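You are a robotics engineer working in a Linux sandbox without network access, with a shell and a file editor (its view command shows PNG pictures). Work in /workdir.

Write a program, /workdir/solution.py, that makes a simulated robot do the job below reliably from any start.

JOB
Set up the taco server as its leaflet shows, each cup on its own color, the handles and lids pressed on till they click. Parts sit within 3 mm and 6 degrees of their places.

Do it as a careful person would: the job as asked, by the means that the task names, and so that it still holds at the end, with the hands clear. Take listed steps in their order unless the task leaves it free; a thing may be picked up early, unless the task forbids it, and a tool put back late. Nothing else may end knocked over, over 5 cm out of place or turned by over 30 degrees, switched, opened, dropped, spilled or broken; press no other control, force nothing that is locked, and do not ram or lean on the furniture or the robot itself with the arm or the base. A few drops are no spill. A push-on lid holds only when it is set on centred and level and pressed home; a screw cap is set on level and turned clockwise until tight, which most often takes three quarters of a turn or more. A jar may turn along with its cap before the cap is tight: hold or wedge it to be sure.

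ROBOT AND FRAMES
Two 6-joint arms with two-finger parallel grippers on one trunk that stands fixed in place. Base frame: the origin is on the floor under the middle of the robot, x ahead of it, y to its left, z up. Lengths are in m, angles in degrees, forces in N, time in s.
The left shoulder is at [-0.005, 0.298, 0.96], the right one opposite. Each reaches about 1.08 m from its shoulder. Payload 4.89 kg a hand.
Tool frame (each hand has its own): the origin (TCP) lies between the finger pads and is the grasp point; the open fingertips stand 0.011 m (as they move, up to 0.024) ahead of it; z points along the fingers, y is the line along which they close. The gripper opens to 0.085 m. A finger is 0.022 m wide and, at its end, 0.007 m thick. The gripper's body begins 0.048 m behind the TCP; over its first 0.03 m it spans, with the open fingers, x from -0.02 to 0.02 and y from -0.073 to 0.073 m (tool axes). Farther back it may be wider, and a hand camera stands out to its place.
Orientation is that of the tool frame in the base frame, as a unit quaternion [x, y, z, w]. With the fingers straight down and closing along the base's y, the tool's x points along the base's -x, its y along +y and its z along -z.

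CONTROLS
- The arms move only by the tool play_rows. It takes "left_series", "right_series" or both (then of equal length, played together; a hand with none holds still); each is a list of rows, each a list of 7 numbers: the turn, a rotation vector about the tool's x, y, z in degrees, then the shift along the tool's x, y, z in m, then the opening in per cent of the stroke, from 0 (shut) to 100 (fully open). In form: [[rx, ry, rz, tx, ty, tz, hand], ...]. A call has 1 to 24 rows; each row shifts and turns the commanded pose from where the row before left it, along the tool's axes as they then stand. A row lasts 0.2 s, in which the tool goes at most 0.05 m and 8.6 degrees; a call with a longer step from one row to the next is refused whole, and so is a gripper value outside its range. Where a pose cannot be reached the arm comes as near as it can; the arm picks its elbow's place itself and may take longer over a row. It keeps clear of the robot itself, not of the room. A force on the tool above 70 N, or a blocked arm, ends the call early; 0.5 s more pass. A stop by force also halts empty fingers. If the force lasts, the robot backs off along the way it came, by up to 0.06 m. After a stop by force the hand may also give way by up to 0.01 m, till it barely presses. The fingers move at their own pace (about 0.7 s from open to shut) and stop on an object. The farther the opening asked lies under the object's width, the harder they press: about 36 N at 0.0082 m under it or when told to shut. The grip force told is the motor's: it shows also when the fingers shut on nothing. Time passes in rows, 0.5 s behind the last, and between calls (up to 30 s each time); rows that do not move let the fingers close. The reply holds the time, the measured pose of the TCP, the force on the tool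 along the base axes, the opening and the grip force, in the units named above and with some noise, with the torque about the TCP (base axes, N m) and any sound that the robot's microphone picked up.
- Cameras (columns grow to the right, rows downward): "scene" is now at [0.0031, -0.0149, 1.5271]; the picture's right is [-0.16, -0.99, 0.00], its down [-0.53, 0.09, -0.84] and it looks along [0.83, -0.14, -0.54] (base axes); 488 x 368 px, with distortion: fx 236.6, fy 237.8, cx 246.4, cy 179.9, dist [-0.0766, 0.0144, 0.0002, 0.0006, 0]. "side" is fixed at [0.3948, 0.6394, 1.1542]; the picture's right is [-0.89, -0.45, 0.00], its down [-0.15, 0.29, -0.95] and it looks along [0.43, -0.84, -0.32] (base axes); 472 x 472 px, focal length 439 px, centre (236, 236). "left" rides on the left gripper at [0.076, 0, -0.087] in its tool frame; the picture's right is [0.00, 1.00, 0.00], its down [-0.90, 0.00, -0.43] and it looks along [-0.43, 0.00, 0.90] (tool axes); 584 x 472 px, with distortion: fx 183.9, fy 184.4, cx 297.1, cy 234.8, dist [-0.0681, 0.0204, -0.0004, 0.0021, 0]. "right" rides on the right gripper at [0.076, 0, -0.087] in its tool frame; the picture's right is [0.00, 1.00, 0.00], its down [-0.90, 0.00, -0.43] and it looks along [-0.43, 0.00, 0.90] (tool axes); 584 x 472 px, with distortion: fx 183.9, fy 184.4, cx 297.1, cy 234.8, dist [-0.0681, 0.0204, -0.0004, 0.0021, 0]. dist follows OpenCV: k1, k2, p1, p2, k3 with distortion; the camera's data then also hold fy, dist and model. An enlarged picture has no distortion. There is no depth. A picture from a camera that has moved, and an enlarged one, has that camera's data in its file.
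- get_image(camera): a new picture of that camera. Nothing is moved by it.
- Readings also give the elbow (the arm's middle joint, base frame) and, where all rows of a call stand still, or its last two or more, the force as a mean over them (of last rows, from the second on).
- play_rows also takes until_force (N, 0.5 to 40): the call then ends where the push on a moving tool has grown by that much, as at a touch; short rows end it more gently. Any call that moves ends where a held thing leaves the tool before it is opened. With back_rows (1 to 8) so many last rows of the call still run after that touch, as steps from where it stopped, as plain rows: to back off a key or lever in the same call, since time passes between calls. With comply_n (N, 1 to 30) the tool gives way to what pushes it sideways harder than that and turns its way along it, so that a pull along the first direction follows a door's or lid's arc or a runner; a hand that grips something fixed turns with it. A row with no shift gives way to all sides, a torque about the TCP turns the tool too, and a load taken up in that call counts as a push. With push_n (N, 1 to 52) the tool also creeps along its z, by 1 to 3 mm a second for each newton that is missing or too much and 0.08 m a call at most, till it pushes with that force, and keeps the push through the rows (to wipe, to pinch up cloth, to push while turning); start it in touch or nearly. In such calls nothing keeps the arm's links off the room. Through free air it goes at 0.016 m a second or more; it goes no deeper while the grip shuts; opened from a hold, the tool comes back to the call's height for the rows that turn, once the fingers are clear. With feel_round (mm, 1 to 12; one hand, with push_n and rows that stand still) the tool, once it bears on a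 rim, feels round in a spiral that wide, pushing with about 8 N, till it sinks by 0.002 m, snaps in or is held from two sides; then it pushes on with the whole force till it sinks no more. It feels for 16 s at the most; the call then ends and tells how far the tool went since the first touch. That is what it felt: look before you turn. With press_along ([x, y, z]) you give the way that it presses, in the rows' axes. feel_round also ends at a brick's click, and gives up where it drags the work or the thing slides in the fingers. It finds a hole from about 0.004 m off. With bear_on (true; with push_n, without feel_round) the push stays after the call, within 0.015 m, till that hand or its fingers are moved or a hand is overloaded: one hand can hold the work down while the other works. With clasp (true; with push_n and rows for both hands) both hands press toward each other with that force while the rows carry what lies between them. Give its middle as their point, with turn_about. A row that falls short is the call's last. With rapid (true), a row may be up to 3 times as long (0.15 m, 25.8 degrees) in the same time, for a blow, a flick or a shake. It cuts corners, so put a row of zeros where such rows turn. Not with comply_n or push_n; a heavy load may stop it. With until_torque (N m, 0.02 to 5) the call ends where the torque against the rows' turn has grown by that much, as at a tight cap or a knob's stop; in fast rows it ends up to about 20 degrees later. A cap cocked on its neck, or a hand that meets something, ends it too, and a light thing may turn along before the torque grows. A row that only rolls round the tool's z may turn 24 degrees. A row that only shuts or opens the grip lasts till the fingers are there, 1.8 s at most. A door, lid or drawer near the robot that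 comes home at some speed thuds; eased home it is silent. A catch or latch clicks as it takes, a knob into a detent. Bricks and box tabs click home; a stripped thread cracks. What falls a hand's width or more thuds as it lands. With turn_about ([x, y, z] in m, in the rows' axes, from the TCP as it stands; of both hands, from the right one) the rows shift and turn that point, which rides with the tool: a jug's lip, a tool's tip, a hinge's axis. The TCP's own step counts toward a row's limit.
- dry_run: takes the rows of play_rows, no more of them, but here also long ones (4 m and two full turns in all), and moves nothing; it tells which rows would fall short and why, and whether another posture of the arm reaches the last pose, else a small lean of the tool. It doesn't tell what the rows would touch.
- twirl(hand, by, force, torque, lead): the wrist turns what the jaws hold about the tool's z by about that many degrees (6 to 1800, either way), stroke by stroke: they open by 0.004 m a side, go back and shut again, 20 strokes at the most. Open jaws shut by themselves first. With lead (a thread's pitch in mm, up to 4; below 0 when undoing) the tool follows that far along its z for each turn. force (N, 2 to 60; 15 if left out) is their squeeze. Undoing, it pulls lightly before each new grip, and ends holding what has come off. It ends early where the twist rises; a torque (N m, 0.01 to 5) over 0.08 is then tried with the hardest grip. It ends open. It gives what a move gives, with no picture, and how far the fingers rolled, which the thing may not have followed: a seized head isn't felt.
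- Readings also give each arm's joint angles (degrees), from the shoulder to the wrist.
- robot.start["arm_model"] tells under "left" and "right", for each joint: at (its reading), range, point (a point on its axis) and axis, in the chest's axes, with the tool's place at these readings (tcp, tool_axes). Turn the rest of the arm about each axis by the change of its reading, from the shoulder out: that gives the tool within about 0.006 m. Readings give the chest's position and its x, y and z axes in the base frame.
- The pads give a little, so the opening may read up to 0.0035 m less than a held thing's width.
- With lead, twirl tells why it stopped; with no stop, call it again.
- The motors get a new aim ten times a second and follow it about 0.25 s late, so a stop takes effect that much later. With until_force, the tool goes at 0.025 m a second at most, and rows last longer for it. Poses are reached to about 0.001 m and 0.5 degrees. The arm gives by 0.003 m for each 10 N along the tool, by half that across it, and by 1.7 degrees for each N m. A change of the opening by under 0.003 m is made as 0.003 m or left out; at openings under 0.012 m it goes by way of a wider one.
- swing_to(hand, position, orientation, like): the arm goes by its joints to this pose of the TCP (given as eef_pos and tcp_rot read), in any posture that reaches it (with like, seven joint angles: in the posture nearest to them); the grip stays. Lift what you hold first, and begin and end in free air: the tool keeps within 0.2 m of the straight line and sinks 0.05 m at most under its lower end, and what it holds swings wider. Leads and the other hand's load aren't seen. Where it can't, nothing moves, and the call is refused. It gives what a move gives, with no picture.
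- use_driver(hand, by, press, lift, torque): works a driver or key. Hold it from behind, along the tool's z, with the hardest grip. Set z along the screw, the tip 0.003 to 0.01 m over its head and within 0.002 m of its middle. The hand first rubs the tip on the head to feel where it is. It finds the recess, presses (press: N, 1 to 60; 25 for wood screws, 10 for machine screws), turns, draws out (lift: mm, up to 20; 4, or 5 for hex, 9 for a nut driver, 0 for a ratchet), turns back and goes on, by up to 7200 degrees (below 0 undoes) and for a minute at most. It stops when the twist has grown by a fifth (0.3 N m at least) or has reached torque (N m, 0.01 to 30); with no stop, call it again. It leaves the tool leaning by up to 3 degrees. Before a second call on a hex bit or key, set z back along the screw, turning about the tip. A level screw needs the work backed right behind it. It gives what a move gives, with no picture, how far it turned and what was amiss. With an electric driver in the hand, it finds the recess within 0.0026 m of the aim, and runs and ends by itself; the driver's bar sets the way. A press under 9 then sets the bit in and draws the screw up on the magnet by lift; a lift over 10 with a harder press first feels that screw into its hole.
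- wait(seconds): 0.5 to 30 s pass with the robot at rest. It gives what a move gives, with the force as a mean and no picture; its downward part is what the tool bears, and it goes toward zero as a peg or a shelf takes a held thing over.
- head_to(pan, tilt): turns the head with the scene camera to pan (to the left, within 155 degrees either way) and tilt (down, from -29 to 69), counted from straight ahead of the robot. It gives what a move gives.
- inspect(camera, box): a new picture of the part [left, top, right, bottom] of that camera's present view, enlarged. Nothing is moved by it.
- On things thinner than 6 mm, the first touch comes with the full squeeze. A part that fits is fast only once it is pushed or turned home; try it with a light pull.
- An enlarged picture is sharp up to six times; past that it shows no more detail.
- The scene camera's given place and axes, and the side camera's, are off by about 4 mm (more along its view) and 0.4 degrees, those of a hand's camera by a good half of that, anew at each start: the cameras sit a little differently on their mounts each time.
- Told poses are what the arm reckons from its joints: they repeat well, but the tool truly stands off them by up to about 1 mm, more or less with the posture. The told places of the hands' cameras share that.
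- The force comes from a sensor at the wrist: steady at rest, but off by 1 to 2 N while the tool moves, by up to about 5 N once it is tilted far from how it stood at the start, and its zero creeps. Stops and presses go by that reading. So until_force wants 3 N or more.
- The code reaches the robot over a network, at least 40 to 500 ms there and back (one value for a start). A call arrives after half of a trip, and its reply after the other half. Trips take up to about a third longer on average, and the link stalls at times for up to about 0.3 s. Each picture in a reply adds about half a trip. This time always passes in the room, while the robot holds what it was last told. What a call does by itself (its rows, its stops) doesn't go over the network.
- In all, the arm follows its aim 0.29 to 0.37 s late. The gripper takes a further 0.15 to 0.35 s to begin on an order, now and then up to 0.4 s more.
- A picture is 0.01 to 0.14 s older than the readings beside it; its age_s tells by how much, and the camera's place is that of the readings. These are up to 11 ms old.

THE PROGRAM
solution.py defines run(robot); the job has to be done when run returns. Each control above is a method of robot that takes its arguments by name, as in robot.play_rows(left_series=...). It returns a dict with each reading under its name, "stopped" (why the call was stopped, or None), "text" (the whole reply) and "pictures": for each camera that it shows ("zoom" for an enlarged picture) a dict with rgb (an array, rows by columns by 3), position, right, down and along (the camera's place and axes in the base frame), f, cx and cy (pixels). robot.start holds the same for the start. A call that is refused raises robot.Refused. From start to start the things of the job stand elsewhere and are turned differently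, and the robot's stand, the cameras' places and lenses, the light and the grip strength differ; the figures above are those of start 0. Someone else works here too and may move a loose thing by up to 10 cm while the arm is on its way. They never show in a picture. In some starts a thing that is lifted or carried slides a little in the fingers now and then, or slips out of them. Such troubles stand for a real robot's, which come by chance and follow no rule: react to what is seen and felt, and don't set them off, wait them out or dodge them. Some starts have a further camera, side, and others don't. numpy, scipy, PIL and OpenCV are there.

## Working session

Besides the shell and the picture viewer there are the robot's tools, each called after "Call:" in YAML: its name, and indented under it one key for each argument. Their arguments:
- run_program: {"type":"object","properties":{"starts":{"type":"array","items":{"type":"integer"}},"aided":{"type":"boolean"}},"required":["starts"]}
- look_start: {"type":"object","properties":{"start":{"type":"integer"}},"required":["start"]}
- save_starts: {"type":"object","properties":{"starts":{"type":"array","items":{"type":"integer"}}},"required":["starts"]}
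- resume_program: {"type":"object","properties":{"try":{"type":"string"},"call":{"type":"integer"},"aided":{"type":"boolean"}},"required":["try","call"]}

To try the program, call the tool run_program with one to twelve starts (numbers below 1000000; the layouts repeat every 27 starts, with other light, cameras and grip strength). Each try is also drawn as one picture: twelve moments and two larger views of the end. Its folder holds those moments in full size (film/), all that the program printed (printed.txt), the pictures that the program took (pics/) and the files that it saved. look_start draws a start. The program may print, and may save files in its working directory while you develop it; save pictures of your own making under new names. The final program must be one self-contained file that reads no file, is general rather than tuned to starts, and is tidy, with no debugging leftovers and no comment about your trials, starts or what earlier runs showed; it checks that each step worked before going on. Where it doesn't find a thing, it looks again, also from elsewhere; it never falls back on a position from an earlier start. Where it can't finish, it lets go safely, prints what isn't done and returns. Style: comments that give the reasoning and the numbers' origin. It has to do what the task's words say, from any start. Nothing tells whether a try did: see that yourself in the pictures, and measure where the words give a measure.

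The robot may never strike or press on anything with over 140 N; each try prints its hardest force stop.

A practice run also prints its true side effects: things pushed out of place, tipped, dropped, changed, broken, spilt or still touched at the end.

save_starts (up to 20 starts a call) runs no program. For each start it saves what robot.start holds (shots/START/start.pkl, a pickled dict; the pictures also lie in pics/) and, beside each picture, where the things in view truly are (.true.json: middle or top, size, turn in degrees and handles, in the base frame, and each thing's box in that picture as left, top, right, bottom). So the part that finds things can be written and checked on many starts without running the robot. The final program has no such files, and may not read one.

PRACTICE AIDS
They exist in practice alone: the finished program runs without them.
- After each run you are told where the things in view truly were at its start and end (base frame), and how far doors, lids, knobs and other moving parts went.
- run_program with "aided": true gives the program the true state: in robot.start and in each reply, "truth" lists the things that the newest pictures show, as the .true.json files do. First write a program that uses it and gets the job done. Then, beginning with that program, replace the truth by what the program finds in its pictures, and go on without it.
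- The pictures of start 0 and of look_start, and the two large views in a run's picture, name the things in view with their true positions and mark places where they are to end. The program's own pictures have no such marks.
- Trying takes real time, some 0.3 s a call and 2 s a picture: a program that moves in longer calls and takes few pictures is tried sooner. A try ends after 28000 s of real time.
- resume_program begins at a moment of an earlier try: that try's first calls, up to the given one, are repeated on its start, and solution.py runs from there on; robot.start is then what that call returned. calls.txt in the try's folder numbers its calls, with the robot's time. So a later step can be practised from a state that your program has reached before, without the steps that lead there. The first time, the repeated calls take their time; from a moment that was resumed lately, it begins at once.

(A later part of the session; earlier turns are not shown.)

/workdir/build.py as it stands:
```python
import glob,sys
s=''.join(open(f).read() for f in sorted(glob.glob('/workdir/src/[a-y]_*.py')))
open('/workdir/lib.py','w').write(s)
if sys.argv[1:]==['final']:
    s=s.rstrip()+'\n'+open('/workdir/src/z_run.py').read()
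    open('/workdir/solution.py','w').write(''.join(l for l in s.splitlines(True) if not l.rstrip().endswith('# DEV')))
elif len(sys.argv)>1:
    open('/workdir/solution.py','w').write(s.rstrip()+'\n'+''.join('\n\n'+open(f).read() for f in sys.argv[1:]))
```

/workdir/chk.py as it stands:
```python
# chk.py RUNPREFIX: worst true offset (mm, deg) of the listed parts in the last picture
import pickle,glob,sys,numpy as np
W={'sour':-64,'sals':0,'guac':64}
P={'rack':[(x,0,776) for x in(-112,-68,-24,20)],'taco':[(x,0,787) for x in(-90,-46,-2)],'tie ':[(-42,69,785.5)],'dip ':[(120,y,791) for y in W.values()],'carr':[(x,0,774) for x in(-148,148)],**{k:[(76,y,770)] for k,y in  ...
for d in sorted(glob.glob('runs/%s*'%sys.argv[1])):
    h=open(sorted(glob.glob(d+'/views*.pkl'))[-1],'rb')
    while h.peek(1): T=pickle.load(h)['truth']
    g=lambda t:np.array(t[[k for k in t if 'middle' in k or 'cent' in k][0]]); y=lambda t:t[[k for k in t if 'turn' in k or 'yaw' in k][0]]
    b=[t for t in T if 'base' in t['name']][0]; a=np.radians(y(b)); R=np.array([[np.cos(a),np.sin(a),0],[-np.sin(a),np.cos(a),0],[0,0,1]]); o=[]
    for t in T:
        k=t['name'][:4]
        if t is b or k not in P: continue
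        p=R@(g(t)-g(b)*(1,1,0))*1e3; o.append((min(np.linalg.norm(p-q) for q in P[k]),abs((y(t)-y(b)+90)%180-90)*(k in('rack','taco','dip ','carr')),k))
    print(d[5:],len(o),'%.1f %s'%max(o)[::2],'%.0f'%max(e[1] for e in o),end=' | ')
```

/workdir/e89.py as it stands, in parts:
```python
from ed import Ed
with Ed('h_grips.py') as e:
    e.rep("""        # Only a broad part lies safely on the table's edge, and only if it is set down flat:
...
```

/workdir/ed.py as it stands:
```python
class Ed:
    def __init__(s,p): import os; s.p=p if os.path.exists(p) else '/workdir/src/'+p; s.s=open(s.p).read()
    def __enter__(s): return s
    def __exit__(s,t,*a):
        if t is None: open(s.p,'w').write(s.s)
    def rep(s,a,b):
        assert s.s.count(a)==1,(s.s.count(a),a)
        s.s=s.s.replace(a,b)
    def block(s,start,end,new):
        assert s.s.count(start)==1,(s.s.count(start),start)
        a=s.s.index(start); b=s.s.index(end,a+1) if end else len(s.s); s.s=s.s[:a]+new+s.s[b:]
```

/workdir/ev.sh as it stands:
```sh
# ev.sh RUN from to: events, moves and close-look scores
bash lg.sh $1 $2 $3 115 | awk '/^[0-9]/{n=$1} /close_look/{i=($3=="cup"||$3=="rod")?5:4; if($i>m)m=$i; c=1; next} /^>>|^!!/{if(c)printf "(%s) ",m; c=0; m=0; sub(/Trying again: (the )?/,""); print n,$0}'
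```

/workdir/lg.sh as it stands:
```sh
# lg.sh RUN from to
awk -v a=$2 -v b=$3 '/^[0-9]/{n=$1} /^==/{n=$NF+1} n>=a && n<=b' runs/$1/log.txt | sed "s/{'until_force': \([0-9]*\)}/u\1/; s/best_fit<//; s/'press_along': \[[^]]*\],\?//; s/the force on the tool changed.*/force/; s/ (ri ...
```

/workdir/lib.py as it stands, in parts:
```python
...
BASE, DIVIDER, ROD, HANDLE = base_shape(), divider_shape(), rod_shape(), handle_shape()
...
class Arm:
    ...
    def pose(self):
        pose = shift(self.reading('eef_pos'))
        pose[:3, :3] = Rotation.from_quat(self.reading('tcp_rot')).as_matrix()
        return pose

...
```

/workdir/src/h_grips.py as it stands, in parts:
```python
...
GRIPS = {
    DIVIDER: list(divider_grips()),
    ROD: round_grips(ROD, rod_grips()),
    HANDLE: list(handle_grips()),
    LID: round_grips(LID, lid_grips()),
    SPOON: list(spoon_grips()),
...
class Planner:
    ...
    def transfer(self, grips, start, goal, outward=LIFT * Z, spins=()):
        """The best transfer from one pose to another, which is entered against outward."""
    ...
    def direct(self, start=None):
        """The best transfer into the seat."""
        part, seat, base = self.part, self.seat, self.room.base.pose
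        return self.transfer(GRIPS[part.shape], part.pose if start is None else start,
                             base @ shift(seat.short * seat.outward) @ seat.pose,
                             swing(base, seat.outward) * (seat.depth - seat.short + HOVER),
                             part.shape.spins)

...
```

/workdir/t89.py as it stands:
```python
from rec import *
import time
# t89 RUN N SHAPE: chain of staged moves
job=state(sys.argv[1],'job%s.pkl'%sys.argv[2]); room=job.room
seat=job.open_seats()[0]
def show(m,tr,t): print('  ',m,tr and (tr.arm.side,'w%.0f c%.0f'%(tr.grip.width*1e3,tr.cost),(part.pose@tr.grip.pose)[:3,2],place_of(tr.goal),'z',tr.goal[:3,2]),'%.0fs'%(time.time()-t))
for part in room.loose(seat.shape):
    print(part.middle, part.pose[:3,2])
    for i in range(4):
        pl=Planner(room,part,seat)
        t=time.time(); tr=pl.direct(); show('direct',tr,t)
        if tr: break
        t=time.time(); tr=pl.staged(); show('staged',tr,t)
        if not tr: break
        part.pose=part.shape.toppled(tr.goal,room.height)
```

View /tmp/o.png

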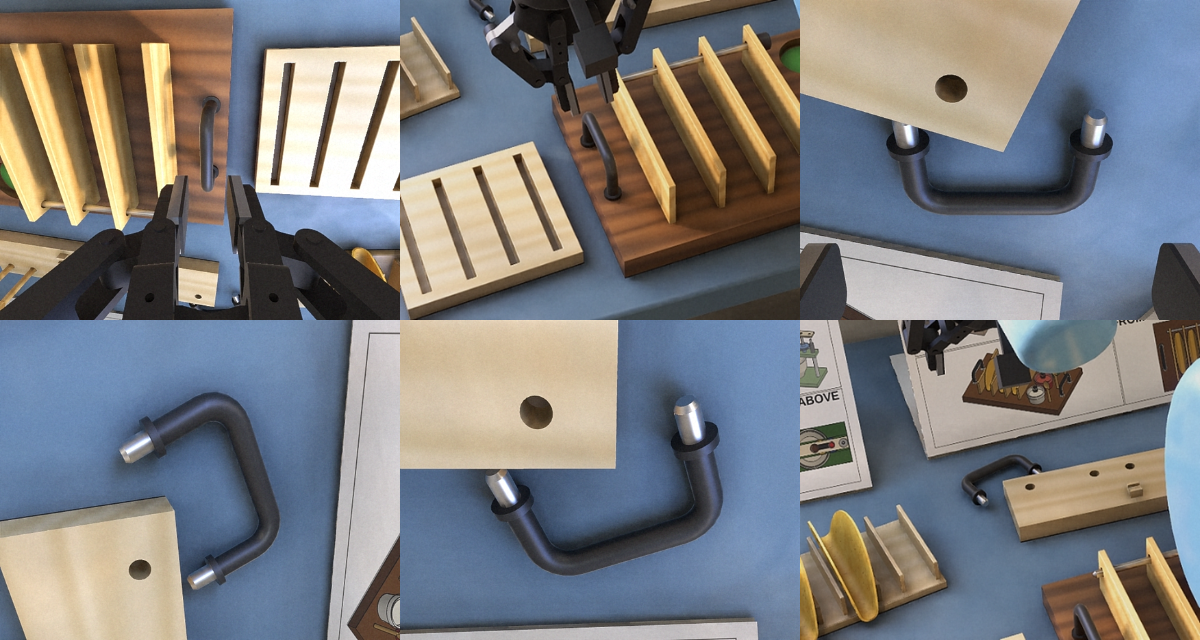

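Call:
run_program:
  starts: [179,180,181,189,190,191]
  aided: true

```text
start 179: the program ran to its end; ended at 1091 s after 511 calls; force stops 0; side effects: none; picture: runs/049_start179/film.png
truly, at the start (base frame, m): taco server base middle [0.728, -0.322, 0.75], turned -95.0 degrees; rack divider middle [0.716, 0.01, 0.77], turned -94.0 degrees; rack divider middle [0.714, -0.026, 0.77], turned -94.0 degrees; rack divider middle [0.711, -0.062, 0.77], turned -94.0 degrees; rack divider middle [0.709, -0.098, 0.77], turned -94.0 degrees; taco shell middle [0.873, 0.011, 0.775], turned -89.0 degrees; taco shell middle [0.874, -0.043, 0.775], turned -89.0 degrees; taco shell middle [0.874, -0.097, 0.775], turned -89.0 degrees; tie rod middle [0.908, -0.34, 0.766], turned -180.0 degrees; guacamole cup middle [0.866, -0.634, 0.759], turned 88.0 degrees; dip spoon middle [0.948, -0.4, 0.79], turned -90.0 degrees; salsa cup middle [0.671, -0.591, 0.759], turned -16.0 degrees; dip spoon middle [0.948, -0.435, 0.79], turned -90.0 degrees; sour cream cup middle [0.981, -0.545, 0.759], turned -136.0 degrees; dip spoon middle [0.948, -0.47, 0.79], turned -90.0 degrees; carrying handle middle [1.006, -0.114, 0.747], turned -164.0 degrees
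truly, at the end (base frame, m): taco server base middle [0.727, -0.322, 0.75], turned -95.0 degrees; rack divider middle [0.725, -0.342, 0.776], turned -95.0 degrees; rack divider middle [0.729, -0.299, 0.776], turned -95.0 degrees; rack divider middle [0.733, -0.254, 0.776], turned -95.0 degrees; rack divider middle [0.736, -0.211, 0.776], turned -95.0 degrees; taco shell middle [0.734, -0.232, 0.787], turned -95.0 degrees; taco shell middle [0.728, -0.32, 0.787], turned -94.0 degrees; taco shell middle [0.731, -0.276, 0.787], turned -95.0 degrees; tie rod middle [0.799, -0.286, 0.785], turned 175.0 degrees; guacamole cup middle [0.785, -0.403, 0.77], turned 131.0 degrees; dip spoon middle [0.717, -0.442, 0.791], turned -95.0 degrees; salsa cup middle [0.721, -0.398, 0.77], turned 3.0 degrees; dip spoon middle [0.781, -0.448, 0.791], turned -95.0 degrees; sour cream cup middle [0.657, -0.393, 0.77], turned -130.0 degrees; dip spoon middle [0.654, -0.436, 0.791], turned -95.0 degrees; carrying handle middle [0.739, -0.175, 0.774], turned -95.0 degrees
175 handle is not in its place. | 511 ALL DONE |

start 180: the program ran to its end; ended at 1489 s after 640 calls; force stops 0; side effects: none; picture: runs/049_start180/film.png
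truly, at the start (base frame, m): taco server base middle [0.752, -0.316, 0.75], turned -93.0 degrees; rack divider middle [0.72, 0.016, 0.77], turned -105.0 degrees; rack divider middle [0.711, -0.018, 0.77], turned -105.0 degrees; rack divider middle [0.701, -0.053, 0.77], turned -105.0 degrees; rack divider middle [0.692, -0.088, 0.77], turned -105.0 degrees; taco shell middle [0.919, 0.032, 0.775], turned -96.0 degrees; taco shell middle [0.914, -0.022, 0.775], turned -96.0 degrees; taco shell middle [0.909, -0.076, 0.775], turned -96.0 degrees; tie rod middle [0.908, -0.34, 0.766], turned -180.0 degrees; guacamole cup middle [0.729, -0.567, 0.759], turned -12.0 degrees; dip spoon middle [0.948, -0.4, 0.79], turned -90.0 degrees; salsa cup middle [0.791, -0.741, 0.759], turned 35.0 degrees; dip spoon middle [0.948, -0.435, 0.79], turned -90.0 degrees; sour cream cup middle [0.651, -0.711, 0.759], turned 148.0 degrees; dip spoon middle [0.948, -0.47, 0.79], turned -90.0 degrees; carrying handle middle [0.948, -0.225, 0.771], turned 0.0 degrees
truly, at the end (base frame, m): taco server base middle [0.752, -0.317, 0.75], turned -93.0 degrees; rack divider middle [0.751, -0.336, 0.776], turned -93.0 degrees; rack divider middle [0.753, -0.293, 0.776], turned -93.0 degrees; rack divider middle [0.755, -0.249, 0.776], turned -93.0 degrees; rack divider middle [0.757, -0.205, 0.776], turned -93.0 degrees; taco shell middle [0.756, -0.226, 0.787], turned -92.0 degrees; taco shell middle [0.753, -0.315, 0.787], turned -93.0 degrees; taco shell middle [0.754, -0.27, 0.787], turned -92.0 degrees; tie rod middle [0.823, -0.278, 0.785], turned 177.0 degrees; guacamole cup middle [0.813, -0.396, 0.77], turned 39.0 degrees; dip spoon middle [0.747, -0.436, 0.791], turned -92.0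 degrees; salsa cup middle [0.748, -0.392, 0.77], turned 78.0 degrees; dip spoon middle [0.682, -0.433, 0.791], turned -93.0 degrees; sour cream cup middle [0.685, -0.39, 0.77], turned -176.0 degrees; dip spoon middle [0.811, -0.44, 0.791], turned -93.0 degrees; carrying handle middle [0.745, -0.464, 0.774], turned -93.0 degrees
54 divider did not come along. | 114 divider did not come along. | 164 held thing left tool. | 214 held thing left tool. | 375 white cup does not sit right. | 640 ALL DONE |

start 181: the program ran to its end; ended at 976 s after 473 calls; force stops 0; side effects: none; picture: runs/049_start181/film.png
truly, at the start (base frame, m): taco server base middle [0.73, -0.329, 0.75], turned -83.0 degrees; rack divider middle [0.708, 0.008, 0.77], turned -109.0 degrees; rack divider middle [0.697, -0.026, 0.77], turned -109.0 degrees; rack divider middle [0.685, -0.06, 0.77], turned -109.0 degrees; rack divider middle [0.673, -0.094, 0.77], turned -109.0 degrees; taco shell middle [0.907, 0.03, 0.775], turned -102.0 degrees; taco shell middle [0.896, -0.023, 0.775], turned -102.0 degrees; taco shell middle [0.885, -0.075, 0.775], turned -102.0 degrees; tie rod middle [0.885, -0.336, 0.766], turned 178.0 degrees; guacamole cup middle [0.71, -0.6, 0.759], turned 50.0 degrees; dip spoon middle [0.923, -0.397, 0.79], turned -92.0 degrees; salsa cup middle [0.955, -0.637, 0.759], turned -84.0 degrees; dip spoon middle [0.922, -0.432, 0.79], turned -92.0 degrees; sour cream cup middle [0.94, -0.538, 0.759], turned 76.0 degrees; dip spoon middle [0.921, -0.467, 0.79], turned -92.0 degrees; carrying handle middle [0.929, -0.222, 0.771], turned -2.0 degrees
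truly, at the end (base frame, m): taco server base middle [0.73, -0.329, 0.75], turned -83.0 degrees; rack divider middle [0.732, -0.349, 0.776], turned -83.0 degrees; rack divider middle [0.727, -0.305, 0.776], turned -83.0 degrees; rack divider middle [0.721, -0.261, 0.776], turned -83.0 degrees; rack divider middle [0.716, -0.218, 0.776], turned -83.0 degrees; taco shell middle [0.719, -0.239, 0.787], turned -82.0 degrees; taco shell middle [0.73, -0.327, 0.787], turned -83.0 degrees; taco shell middle [0.724, -0.283, 0.787], turned -83.0 degrees; tie rod middle [0.793, -0.279, 0.785], turned 7.0 degrees; guacamole cup middle [0.804, -0.396, 0.77], turned 43.0 degrees; dip spoon middle [0.682, -0.456, 0.791], turned -83.0 degrees; salsa cup middle [0.74, -0.405, 0.77], turned -73.0 degrees; dip spoon middle [0.745, -0.449, 0.791], turned -83.0 degrees; sour cream cup middle [0.676, -0.412, 0.77], turned 60.0 degrees; dip spoon middle [0.808, -0.44, 0.791], turned -83.0 degrees; carrying handle middle [0.712, -0.182, 0.774], turned -83.0 degrees
189 white cup is not where it was. | 473 ALL DONE |

start 189: the program ran to its end; ended at 978 s after 493 calls; force stops 0; side effects: none; picture: runs/049_start189/film.png
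truly, at the start (base frame, m): taco server base middle [0.776, -0.265, 0.75], turned -91.0 degrees; rack divider middle [0.699, 0.065, 0.77], turned -98.0 degrees; rack divider middle [0.694, 0.03, 0.77], turned -98.0 degrees; rack divider middle [0.689, -0.006, 0.77], turned -98.0 degrees; rack divider middle [0.684, -0.042, 0.77], turned -98.0 degrees; taco shell middle [0.69, 0.136, 0.767], turned 100.0 degrees; taco shell middle [0.882, 0.007, 0.775], turned -86.0 degrees; taco shell middle [0.886, -0.047, 0.775], turned -86.0 degrees; tie rod middle [0.908, -0.29, 0.766], turned -180.0 degrees; guacamole cup middle [0.725, -0.484, 0.759], turned 88.0 degrees; dip spoon middle [0.948, -0.35, 0.79], turned -90.0 degrees; salsa cup middle [0.805, -0.681, 0.759], turned 119.0 degrees; dip spoon middle [0.948, -0.385, 0.79], turned -90.0 degrees; sour cream cup middle [0.82, -0.586, 0.759], turned 76.0 degrees; dip spoon middle [0.948, -0.42, 0.79], turned -90.0 degrees; carrying handle middle [0.943, 0.158, 0.747], turned 166.0 degrees
truly, at the end (base frame, m): taco server base middle [0.774, -0.266, 0.75], turned -91.0 degrees; rack divider middle [0.774, -0.286, 0.776], turned -91.0 degrees; rack divider middle [0.774, -0.242, 0.776], turned -91.0 degrees; rack divider middle [0.775, -0.198, 0.776], turned -91.0 degrees; rack divider middle [0.775, -0.155, 0.776], turned -91.0 degrees; taco shell middle [0.774, -0.219, 0.787], turned 89.0 degrees; taco shell middle [0.775, -0.177, 0.787], turned -91.0 degrees; taco shell middle [0.774, -0.264, 0.787], turned -91.0 degrees; tie rod middle [0.843, -0.225, 0.785], turned 179.0 degrees; guacamole cup middle [0.838, -0.343, 0.77], turned 131.0 degrees; dip spoon middle [0.709, -0.385, 0.791], turned -91.0 degrees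; salsa cup middle [0.774, -0.342, 0.77], turned 173.0 degrees; dip spoon middle [0.774, -0.387, 0.791], turned -91.0 degrees; sour cream cup middle [0.71, -0.342, 0.77], turned 96.0 degrees; dip spoon middle [0.837, -0.387, 0.791], turned -91.0 degrees; carrying handle middle [0.773, -0.414, 0.774], turned 89.0 degrees
353 spoon did not come along. | 493 ALL DONE |

start 190: the program ran to its end; ended at 900 s after 451 calls; force stops 0; side effects: none; picture: runs/049_start190/film.png
truly, at the start (base frame, m): taco server base middle [0.742, -0.315, 0.75], turned -91.0 degrees; rack divider middle [0.685, 0.028, 0.77], turned -78.0 degrees; rack divider middle [0.693, -0.007, 0.77], turned -78.0 degrees; rack divider middle [0.7, -0.042, 0.77], turned -78.0 degrees; rack divider middle [0.707, -0.078, 0.77], turned -78.0 degrees; taco shell middle [0.912, 0.08, 0.767], turned -99.0 degrees; taco shell middle [0.908, -0.053, 0.775], turned -85.0 degrees; taco shell middle [0.913, -0.107, 0.775], turned -85.0 degrees; tie rod middle [0.896, -0.359, 0.766], turned 177.0 degrees; guacamole cup middle [0.742, -0.655, 0.759], turned 15.0 degrees; dip spoon middle [0.933, -0.421, 0.79], turned -93.0 degrees; salsa cup middle [1.106, -0.61, 0.759], turned -35.0 degrees; dip spoon middle [0.931, -0.456, 0.79], turned -93.0 degrees; sour cream cup middle [1.051, -0.734, 0.759], turned 152.0 degrees; dip spoon middle [0.93, -0.491, 0.79], turned -93.0 degrees; carrying handle middle [0.942, -0.247, 0.771], turned -3.0 degrees
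truly, at the end (base frame, m): taco server base middle [0.738, -0.314, 0.75], turned -89.0 degrees; rack divider middle [0.739, -0.333, 0.776], turned -89.0 degrees; rack divider middle [0.738, -0.29, 0.776], turned -89.0 degrees; rack divider middle [0.737, -0.245, 0.776], turned -89.0 degrees; rack divider middle [0.735, -0.202, 0.776], turned -89.0 degrees; taco shell middle [0.736, -0.223, 0.787], turned -89.0 degrees; taco shell middle [0.738, -0.312, 0.787], turned -89.0 degrees; taco shell middle [0.738, -0.267, 0.787], turned -89.0 degrees; tie rod middle [0.806, -0.27, 0.785], turned -179.0 degrees; guacamole cup middle [0.804, -0.388, 0.77], turned 4.0 degrees; dip spoon middle [0.677, -0.435, 0.791], turned -89.0 degrees; salsa cup middle [0.741, -0.389, 0.77], turned -15.0 degrees; dip spoon middle [0.741, -0.433, 0.791], turned -89.0 degrees; sour cream cup middle [0.677, -0.391, 0.77], turned -176.0 degrees; dip spoon middle [0.805, -0.432, 0.791], turned -89.0 degrees; carrying handle middle [0.741, -0.462, 0.774], turned -89.0 degrees
451 ALL DONE |

start 191: the program ran to its end; ended at 824 s after 452 calls; force stops 0; side effects: none; picture: runs/049_start191/film.png
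truly, at the start (base frame, m): taco server base middle [0.754, -0.328, 0.75], turned -89.0 degrees; rack divider middle [0.696, -0.011, 0.77], turned -86.0 degrees; rack divider middle [0.698, -0.047, 0.77], turned -86.0 degrees; rack divider middle [0.701, -0.083, 0.77], turned -86.0 degrees; rack divider middle [0.703, -0.119, 0.77], turned -86.0 degrees; taco shell middle [0.918, 0.013, 0.775], turned -124.0 degrees; taco shell middle [0.888, -0.032, 0.775], turned -124.0 degrees; taco shell middle [0.858, -0.077, 0.775], turned -124.0 degrees; tie rod middle [0.892, -0.338, 0.766], turned -179.0 degrees; guacamole cup middle [0.644, -0.705, 0.759], turned -72.0 degrees; dip spoon middle [0.933, -0.397, 0.79], turned -89.0 degrees; salsa cup middle [0.923, -0.534, 0.759], turned 98.0 degrees; dip spoon middle [0.933, -0.432, 0.79], turned -89.0 degrees; sour cream cup middle [0.757, -0.652, 0.759], turned 0.0 degrees; dip spoon middle [0.933, -0.467, 0.79], turned -89.0 degrees; carrying handle middle [0.978, -0.263, 0.747], turned -176.0 degrees
truly, at the end (base frame, m): taco server base middle [0.751, -0.329, 0.75], turned -89.0 degrees; rack divider middle [0.751, -0.349, 0.776], turned -89.0 degrees; rack divider middle [0.75, -0.305, 0.776], turned -89.0 degrees; rack divider middle [0.75, -0.261, 0.776], turned -89.0 degrees; rack divider middle [0.749, -0.217, 0.776], turned -89.0 degrees; taco shell middle [0.749, -0.238, 0.787], turned -89.0 degrees; taco shell middle [0.751, -0.327, 0.787], turned -89.0 degrees; taco shell middle [0.75, -0.283, 0.787], turned -89.0 degrees; tie rod middle [0.819, -0.286, 0.785], turned 1.0 degrees; guacamole cup middle [0.816, -0.404, 0.77], turned -8.0 degrees; dip spoon middle [0.688, -0.45, 0.791], turned -89.0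 degrees; salsa cup middle [0.753, -0.405, 0.77], turned 126.0 degrees; dip spoon middle [0.752, -0.449, 0.791], turned -90.0 degrees; sour cream cup middle [0.688, -0.407, 0.77], turned 19.0 degrees; dip spoon middle [0.817, -0.448, 0.791], turned -89.0 degrees; carrying handle middle [0.753, -0.477, 0.774], turned 91.0 degrees
452 ALL DONE |
```

```bash
cd /workdir; python3 chk.py 049; echo; bash ev.sh 049_start179 135 260 | cut -c1-160; bash lg.sh 049_start179 160 178 | cut -c1-160;  bash ev.sh 049_start180 340 420 | cut -c1-160
```

```text
049_start179 15 1.2 dip  1 | 049_start180 15 1.5 dip  1 | 049_start181 15 1.4 guac 1 | 049_start189 15 2.3 dip  0 | 049_start190 15 1.9 sals 0 | 049_start191 15 1.1 dip  1 | 
146 >> handle tilt 94 at [ 1.006 -.115 .746] seat(r w74 t30>64 c62) 0s
173 !! handle is not in its place.
(.68) 196 >> handle tilt 94 at [ .742 -.174 .766] seat(r w74 t30>65 c64) 0s
221 >> handle tilt 94 at [ 1.018 -.408 .746] table(r w10 t15>15 c58) 7s
231 >> handle tilt 95 at [ .661 -.72 .746] seat(r w74 t51>44 c80) 0s
254 >> white cup tilt 0 at [ .981 -.546 .758] seat(r w54 t11>11 c4) 1s
160 r 2 74.8 [.7395, -.163, .7941] F [-1.3, .8, -.3] w .0739 31.0 
161 r 7 74.8 u6 [.7398, -.1629, .7905] F [-2.0, .9, 1.9] w .0739 31.4 stopped in row 4: force
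162 r 5 74.8 {'push_n': 14, 'feel_round': 3} [.739, -.162, .786] F [-5.2, 1.5, 8.9] w .0739 3.8 [-1.9, 1.86, 7.17]
 to go 8.2
163 r 2 74.8 [.7401, -.163, .7994] F [-2.2, 1.0, -1.1] w .0739 31.3 
 fit base views_on_base .75 [135] [-.2 -0. 0. -0. -0. 0. ]
 fit base views_on_base .75 [136] [-.2 0. 0. -0. -0. .1]
 fit base align<views_on_base .00 [0] [-0. 0. 0. 0. -0. -0.]
 fit handle sight .10 [52] [ .1 -0. .1 0. 0. -0. ]
 fit handle sight .38 [54] [-4.8 0. -.7 -.3 -1.2 .4]
166 r 2 74.8 [.7397, -.1684, .8011] F [-2.1, .9, -.3] w .0739 31.0 
 fit base views_on_base .75 [145] [ .2 .1 .1 -0. -0. 0. ]
 fit base views_on_base .76 [145] [ .2 .1 .1 -0. -0. 0. ]
 fit base align<views_on_base .00 [0] [ 0. 0. -0. 0. -0. 0.]
 fit handle sight .35 [57] [ 0. 0. -0. -0. -0. 0.]
 fit handle sight .34 [57] [ .1 0. -.1 -.1 -.1 0. ]
169 r 2 74.8 [.7406, -.1684, .7947] F [-1.9, 1.0, -.3] w .0739 31.5 
170 r 7 74.8 u6 [.7406, -.1683, .7867] F [-2.1, 1.5, .6] w .0739 31.2 stopped in row 5: force
171 r 5 74.8 {'push_n': 14, 'feel_round': 3} [.7434, -.1671, .7762] F [-1.1, -.2, 1.7] w .0739 31.0 stopped in row 5: it sank and bears again, or is held from t
 to go -2.6
172 r 1 9.2 [.7435, -.1671, .7762] F [-1.6, .3, .2] w .0766 .1 
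173 r 7 9.2 [.7475, -.1214, .7943] F [-1.3, .2, -.2] w .0769 .0 
 fit base views_on_base .63 [198] [ .1 .4 .1 -0. -0. 0. ]
 fit base views_on_base .63 [198] [ .1 .4 .1 -0. -0. -0. ]
 fit base align<views_on_base .21 [9] [-.2 -.3 -.4 0. 0. -0. ]
 fit handle is_home .05 [48] [ .1 .3 0. -0. 0. -0. ]
 fit handle is_home .24 [58] [ 5. 1.5 4.2 -.1 .7 .2]
!! Trying again: the handle is not in its place.
177 r 24 9.2 [.7116, -.2514, .9107] F [1.3, .7, .0] w .0766 .1 
178 r 4 9.2 [.7743, -.2479, .9106] F [1.3, .7, -.1] w .0766 .1 
357 >> white cup tilt 0 at [ .651 -.711 .759] seat(r w54 t11>11 c4) 1s
373 !! white cup does not sit right.
(.79) 397 >> red cup tilt 0 at [ .79 -.742 .759] seat(r w54 t22>22 c16) 1s
412 >> green cup tilt 0 at [ .729 -.567 .759] seat(r w54 t0>0 c1) 1s
```

```bash
cd /workdir; cat > t90.py <<'E'
import glob,re,sys,collections
# outcome statistics of planned moves
S=collections.defaultdict(list)
for f in sorted(glob.glob('runs/0[3-9]*/log.txt')):
    if int(f[5:8])<int(sys.argv[1]): continue
    cur=None
    for l in open(f):
        m=re.match(r'>> (.*) tilt (\d+) at .* (\w+)\((\w) w(\d+) t(\d+)>(\d+) c(\d+)',l)
        if m:
            cur=dict(run=f[5:-8],togo=[],fail='')
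            name=m[1].split()[-1]
            S[(name,m[3],m[4],int(m[5]) if name in('handle','spoon','lid') else 0,int(m[7])//10*10)].append(cur)
        elif cur and 'to go' in l: cur['togo'].append(float(l.split()[-1]))
        elif cur and l.startswith('!!'): cur['fail']=l[17:].strip(); cur=None
        elif l.startswith('=='): cur=None
for k in sorted(S):
    if k[1]!='seat' or k[0] not in sys.argv[2]: continue
    v=S[k]; fails=collections.Counter(c['fail'][:30] for c in v if c['fail'] and 'left the tool' not in c['fail'] and 'come along' not in c['fail'])
    print(k,len(v),'retries',sum(len(c['togo'])>1 for c in v),dict(fails))
E
python3 t90.py 36 handle; bash lg.sh 049_start179 146 160 | cut -c1-160
```

```text
('handle', 'seat', 'r', 10, 0) 52 retries 0 {'the base is not where it was.': 1, 'DROP handle.': 3}
('handle', 'seat', 'r', 10, 10) 3 retries 0 {}
('handle', 'seat', 'r', 10, 20) 7 retries 0 {'the handle needs another grip.': 1, 'the handle is not where it was': 1}
('handle', 'seat', 'r', 10, 30) 3 retries 0 {}
('handle', 'seat', 'r', 10, 40) 3 retries 0 {'the handle needs another grip.': 1}
('handle', 'seat', 'r', 10, 50) 4 retries 0 {'the handle does not sit right.': 1}
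('handle', 'seat', 'r', 13, 60) 4 retries 0 {'the jaws missed the handle.': 4}
('handle', 'seat', 'r', 74, 30) 3 retries 0 {}
('handle', 'seat', 'r', 74, 40) 19 retries 0 {'the handle is not in its place': 1}
('handle', 'seat', 'r', 74, 50) 1 retries 0 {}
('handle', 'seat', 'r', 74, 60) 2 retries 1 {'the handle is not in its place': 1}
146 r 18 .0 [.7781, -.3234, .9416] F [.5, -.3, .0] w .0 29.1 
 fit base views_on_base .68 [324] [ .3 .3 -.1 0. -0. 0. ]
 fit base views_on_base .68 [324] [ .3 .3 -.1 0. -0. 0. ]
 fit base align<views_on_base .75 [378] [-.3 -.1 -.2 0. 0. -0. ]
 fit divider is_home .77 [78, 99] [ 0. 0. 0. 0. -.2 -.2]
 fit divider is_home .78 [79, 99] [ .2 0. .2 0. -.6 -.2]
 misfit divider [-.2 -.1 -.2] .5
 fit divider is_home .73 [78, 97] [ .3 -0. .1 -.1 -.3 0. ]
 fit divider is_home .76 [78, 99] [ .7 -.1 .1 -.3 -.9 -0. ]
 misfit divider [-.1 -.1 -.1] .7
 fit divider is_home .74 [87, 99] [-.2 -0. 0. 0. -.1 -.1]
 fit divider is_home .74 [87, 99] [-.1 -.1 0. 0. -.2 -.1]
 misfit divider [-.2 .3 -.1] .1
 fit divider is_home .76 [88, 99] [ .2 -0. -.2 -0. 0. -0. ]
 fit divider is_home .80 [86, 91] [ .2 -0. -.3 -.2 -0. -0. ]
 misfit divider [ .1 .1 -.3] .2
 fit tie rod is_home .48 [56, 56] [-.1 .1 -.1 -0. -0. -0. ]
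 fit tie rod is_home .52 [56, 56] [ .1 .3 -.4 -0. .1 -.1]
 misfit tie rod [-.3 -.2 -.7] .1
== handle 148
>> handle tilt 94 at [ 1.006 -.115 .746] seat(r w74 t30>64 c62) 0s
 misfit handle [ 0. -0. 0.] .0
149 r 17 10.0 [.9764, -.1231, .8017] F [1.7, .2, .9] w .0848 .0 
 fit handle look .64 [62] [-.1 -.6 -.6 -.1 -0. 0. ]
 fit handle look .68 [62] [-.1 -.8 -1. -.7 .6 .1]
151 r 4 10.0 [.9767, -.1221, .8015] F [1.6, -.1, .6] w .0848 .1 
152 r 4 10.0 u10 [1.0006, -.1155, .7586] F [2.0, .3, .1] w .0848 .1 
153 r 1 74.8 [1.0006, -.1157, .7595] F [1.5, .5, 2.0] w .0739 31.2 
154 r 5 74.8 [1.0012, -.1161, .7837] F [2.0, .3, -.6] w .0739 3.7 
156 r 24 74.8 [.6805, -.2515, .8516] F [-.8, -.1, .2] w .0739 3.9 
157 r 12 74.8 [.7396, -.1619, .8012] F [-1.7, 1.6, -.3] w .0739 31.0 
 fit base views_on_base .77 [136] [ .4 .3 -0. -0. -0. 0. ]
 fit base views_on_base .78 [136] [ .4 .3 -0. -0. -0. .1]
 fit base align<views_on_base .00 [0] [-0. 0. 0. 0. -0. 0.]
 fit handle sight .62 [52] [-.2 .1 -.3 0. -.1 0. ]
 fit handle sight .71 [52] [ 1.7 -0. -1.2 .1 -2.4 .1]
160 r 2 74.8 [.7395, -.163, .7941] F [-1.3, .8, -.3] w .0739 31.0 
```

```bash
cd /workdir; cat > e90.py <<'E'
from ed import Ed
with Ed('h_grips.py') as e:
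    e.rep("""        return self.transfer(GRIPS[part.shape], part.pose if start is None else start,
""","""        # A hand that leans by over 60 degrees sees too little of a handle's holes to find them.
        grips = [grip for grip in GRIPS[part.shape]
                 if part.shape is not HANDLE or grip.pose[2, 2] < -0.5]
        return self.transfer(grips, part.pose if start is None else start,
""")
E
python3 e90.py; python3 build.py; python3 t89.py 049_start179 148; python3 t90.py 38 "divider rod cup lid spoon shell"; bash lg.sh 049_start180 362 376 | cut -c1-160
```

```text
[ 1.01 -0.11  0.75] [-0.96 -0.27 -0.08]
   direct ('right', 'w74 c66', array([ 0.59,  0.16, -0.79]), array([ 0.74, -0.18,  0.76]), 'z', array([0., 0., 1.])) 0s
[ 1.02 -0.41  0.75] [-1.   -0.03 -0.08]
   direct None 0s
   staged ('right', 'w10 c58', array([ 0.26,  0.01, -0.97]), array([ 0.67, -0.73,  0.75]), 'z', array([-0.71,  0.71, -0.08])) 6s
   direct ('right', 'w74 c66', array([ 0.43, -0.43, -0.79]), array([ 0.74, -0.18,  0.76]), 'z', array([0., 0., 1.])) 0s
('cup', 'seat', 'r', 0, 0) 72 retries 0 {'the white cup is not where it ': 2, 'DROP red cup.': 2, 'DROP white cup.': 2, 'DROP green cup.': 2, 'the green cup is not where it ': 1}
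('cup', 'seat', 'r', 0, 10) 31 retries 0 {'DROP red cup.': 2, 'DROP white cup.': 1, 'the white cup is not where it ': 1, 'the white cup does not sit rig': 1}
('cup', 'seat', 'r', 0, 20) 17 retries 0 {'the white cup is not where it ': 1}
('cup', 'seat', 'r', 0, 30) 1 retries 0 {}
('cup', 'seat', 'r', 0, 40) 4 retries 0 {}
('divider', 'seat', 'r', 0, 0) 341 retries 1 {'DROP divider.': 9, 'the divider does not sit right': 1}
('divider', 'seat', 'r', 0, 10) 9 retries 0 {}
('lid', 'seat', 'r', 18, 0) 70 retries 0 {'DROP lid.': 3, 'the lid is not where it was.': 1, 'the lid needs another grip.': 1}
('lid', 'seat', 'r', 18, 10) 17 retries 0 {'DROP lid.': 2}
('lid', 'seat', 'r', 18, 20) 33 retries 0 {'DROP lid.': 1, 'the jaws missed the lid.': 1}
('lid', 'seat', 'r', 18, 30) 4 retries 0 {}
('rod', 'seat', 'r', 0, 0) 4 retries 1 {}
('rod', 'seat', 'r', 0, 30) 44 retries 9 {'the tie rod needs another grip': 2, 'the tie rod does not go into i': 1, 'DROP tie rod.': 3}
('shell', 'seat', 'r', 0, 0) 84 retries 0 {'the shell is not where it was.': 3, 'DROP shell.': 5}
('shell', 'seat', 'r', 0, 10) 17 retries 0 {}
('shell', 'seat', 'r', 0, 20) 7 retries 0 {'DROP shell.': 2}
('shell', 'seat', 'r', 0, 30) 10 retries 0 {}
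('spoon', 'seat', 'r', 4, 0) 116 retries 1 {'the spoon does not sit right.': 2, 'DROP spoon.': 6, 'the spoon is not where it was.': 1, 'the jaws missed the spoon.': 1, 'the spoon does not go into its': 1, 'the base is not where it was.': 1}
('spoon', 'seat', 'r', 4, 10) 8 retries 0 {}
('spoon', 'seat', 'r', 4, 20) 3 retries 0 {'DROP spoon.': 1}
('spoon', 'seat', 'r', 8, 30) 6 retries 0 {}
('spoon', 'seat', 'r', 8, 40) 2 retries 0 {'the spoon needs another grip.': 1}
('spoon', 'seat', 'r', 8, 50) 6 retries 1 {}
362 r 4 77.4 [.6437, -.7042, .8329] F [-.7, 1.2, .8] w .0663 .0 
363 r 4 77.4 u10 [.6501, -.7096, .784] F [.1, .8, .3] w .0663 .1 
364 r 1 58.0 [.6501, -.7096, .7842] F [.4, 1.0, .4] w .0532 17.5 
365 r 5 58.0 [.6509, -.7097, .8083] F [-.2, .7, -1.0] w .0532 17.7 
366 r 17 58.0 [.6833, -.3892, .8158] F [-.8, 1.1, -.5] w .0532 17.7 
 fit base views_on_base .78 [91] [ .1 .2 -.1 -0. -0. -.1]
 fit base views_on_base .14 [113] [ 6.7 -4.8 -.2 -0. -0. -.9]
 fit base align<views_on_base .69 [185] [-0. .2 .2 -0. -0. 0. ]
 fit white cup sight .82 [56, 28] [ .2 .2 .2 0. -0. -0. ]
 fit white cup sight .81 [56, 28] [ .1 .3 .4 0. 0. -0. ]
369 r 2 58.0 [.6833, -.3893, .8083] F [-.6, .5, -.8] w .0532 18.1 
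370 r 6 58.0 u6 [.6831, -.3896, .8018] F [-3.0, 1.2, .0] w .0532 17.3 stopped in row 5: force
371 r 5 58.0 {'push_n': 14, 'feel_round': 3} [.6834, -.3896, .7922] F [-1.0, .6, 2.0] w .0528 16.5 stopped in row 5: it sank and bears again, or is held from tw
 to go -2.5
372 r 1 77.4 [.6834, -.3896, .7922] F [-.9, .6, 1.2] w .0655 .1 
373 r 7 77.4 [.6726, -.3885, .8412] F [-.7, .7, .3] w .0655 .0 
 fit base views_on_base .76 [162] [ .3 .2 -.1 0. -0. -0. ]
 fit base views_on_base .76 [162] [ .4 .2 -.1 0. -0. -0. ]
 fit base align<views_on_base .71 [209] [-.3 .2 .1 -0. -0. 0. ]
 fit white cup is_home .66 [58, 56] [ .7 -.8 1.1 -0. 0. -0. ]
 fit white cup is_home .77 [58, 56] [-.4 .2 2.7 .3 .7 0. ]
 misfit white cup [ .6 2.2 -1.3] 1.6
!! Trying again: the white cup does not sit right.
376 r 9 77.4 [.7173, -.4624, .9108] F [-1.4, -.1, -.1] w .0655 .0 
```

```bash
cd /workdir; python3 build.py final; python3 - <<'E'
import re,ast,collections
s=open('solution.py').read()
t=ast.parse(s)
names=collections.Counter(re.findall(r'[A-Za-z_]\w*',re.sub(r'#.*','',s)))
defs=set()
for n in ast.walk(t):
    if isinstance(n,(ast.FunctionDef,ast.ClassDef)): defs.add(n.name)
    if isinstance(n,ast.Name) and isinstance(n.ctx,ast.Store): defs.add(n.id)
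    if isinstance(n,ast.Attribute) and isinstance(n.ctx,ast.Store): defs.add(n.attr)
    if isinstance(n,ast.alias): defs.add(n.asname or n.name)
    if isinstance(n,ast.arg): defs.add(n.arg)
print([d for d in defs if names[d]<2], len(s.splitlines()), max(map(len,s.splitlines())))
print([l for l in s.splitlines() if re.search(r'DEV|LOG|open\(|truth|pickle|print\(',l)])
E
sed -n 1,60p src/a_head.py; cat src/i_seats.py
```

```text
['run'] 2726 100
['    def reopen(self, seat, reason):', "        print(f'Trying again: {reason}.')", '                    self.reopen(seat, setback)', '                    self.reopen(seat, setback)', "            print(f'Stopped: {setback}.')", "    print('Not done: ' + ', '.join(missing) if missing else 'The taco server is set up.')"]
"""Set up the taco server as its leaflet shows.

The leaflet's order is kept: four dividers into the slots, the tie rod through
them, two handles, three cups, three lids, three spoons, three shells.

Every part is known by a wire model of its edges. Parts are found by matching
these models to enlarged pictures and measured by fitting them to the edges:
once before the grasp, once in the hand over their place, and once after the
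release. Grasps and routes are chosen against a model of the arms and of all
that was seen on the table. Lengths are in metres and angles in degrees, but the
parts' drawings are in millimetres. A pose is a 4 x 4 matrix.
"""
import itertools
from collections import defaultdict, namedtuple
from contextlib import suppress
from functools import cache, cached_property

import cv2
import numpy as np
from scipy import ndimage
from scipy.optimize import least_squares
from scipy.spatial import KDTree
from scipy.spatial.transform import Rotation

MM = 0.001


class Setback(Exception):
    """A step did not work out; it may be tried again."""


class Blocked(Setback):
    """No clear way leads to a place; nothing has moved."""


class Lost(Setback):
    """Something is not where it was thought to be: the table has to be looked over again."""


# --------------------------------------------------------------------------
# Poses
# --------------------------------------------------------------------------

X, Y, Z = np.eye(3)
# The tool with its fingers down and its camera on the robot's side.
DOWN = np.diag([-1.0, 1.0, -1.0, 1.0])
inv = np.linalg.inv


def norm(v):
    return np.linalg.norm(v, axis=-1)


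def unit(v):
    v = np.asarray(v, float)
    return v / np.maximum(norm(v), 1e-12)[..., None]


def dot(a, b):
    return np.einsum('...i,...i->...', a, b)
# --------------------------------------------------------------------------
# The places on the base
# --------------------------------------------------------------------------

class Seat:
    """A part's place in the base's frame. The part goes into it by depth, against outward."""

    def __init__(self, shape, place, depth, outward=Z, short=0, snap=0):
        self.shape, self.pose = shape, shift(np.multiply(place, MM))
        self.depth, self.outward = depth * MM, outward
        self.short = short * MM  # the hand lets go this far before the end
        self.snap = snap * MM    # the last stretch, which takes a press
        self.keeper = None       # the seat whose part holds this one in
        self.part = None
        self.clicked = self.done = False
        self.adopted = False     # was its part last found in it, rather than put there?
        self.setbacks, self.failed_grips = 0, []

    @property
    def locked(self):
        return self.clicked or bool(self.keeper and self.keeper.part)

    def vacate(self):
        """Give up the part that is in this place."""
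        part, self.part, self.done = self.part, None, False
        part.seated = False
        return part

    def holds(self, pose, base, raised=0.0):
        """Is a part with that pose at this place, or at most so far straight over it?"""
        shape, pose = self.shape, inv(base.pose @ self.pose) @ pose
        angle = min(norm(six_of(pose @ alike)[3:]) for alike in shape.alike)
        if shape.round_about is not None:
            angle = np.degrees(np.arccos(min(pose[shape.round_about, shape.round_about], 1)))
        off = carry(pose, shape.middle) - shape.middle
        print('   misfit', shape.name, (off / MM).round(1), '%.1f' % angle, file=LOG)  # DEV
        # A little inside the 3 mm and 6 degrees that are asked for.
        return norm(off - np.clip(off[2], 0, raised) * Z) < 2.5 * MM and angle < 5


def seats_in_order():
    """All places, step by step as on the leaflet."""
    dividers = [Seat(DIVIDER, (x, 0, 0), 10) for x in SLOTS_X[::-1]]
    # The knob is heavy: let go of sooner, the rod would lever a divider out of its slot.
    rod = Seat(ROD, (SLOTS_X[-1] + 3, ROD_Y, ROD_Z), ROD_SHAFT, X, short=42)
    handles = [Seat(HANDLE, (x, 0, 0), HANDLE_PIN, snap=8) for x in (-HANDLE_X, HANDLE_X)]
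    cups = [Seat(CUPS[colour], (WELL_X, y, -WELL_DEPTH), WELL_DEPTH)
            for colour, y in WELLS_Y.items()]
    lids = [Seat(LID, (WELL_X, y, CUP_HEIGHT - WELL_DEPTH - LID_SKIRT), LID_SKIRT, snap=4)
            for y in WELLS_Y.values()]
    spoons = [Seat(SPOON, (SPOON_X, y, -SPOON_DEPTH), SPOON_DEPTH) for y in WELLS_Y.values()]
    # The middle shell comes last, so that only one has to go in beside others. Shells are
    # let go of just over the base: the fingers would crack the rims of those beside them.
    bays = np.convolve(SLOTS_X, (0.5, 0.5), 'valid')[[0, 2, 1]]
    shells = [Seat(SHELL, (x, 0, 0), 30, short=3) for x in bays]
    for seat, keeper in (*zip(cups, lids), *itertools.product([*dividers, rod], [rod])):
        seat.keeper = keeper
    return [dividers, [rod], handles, cups, lids, spoons, shells]
```

```bash
cd /workdir; cp solution.py final_050.py; cp -r src src_050
```

```text
(no output)
```

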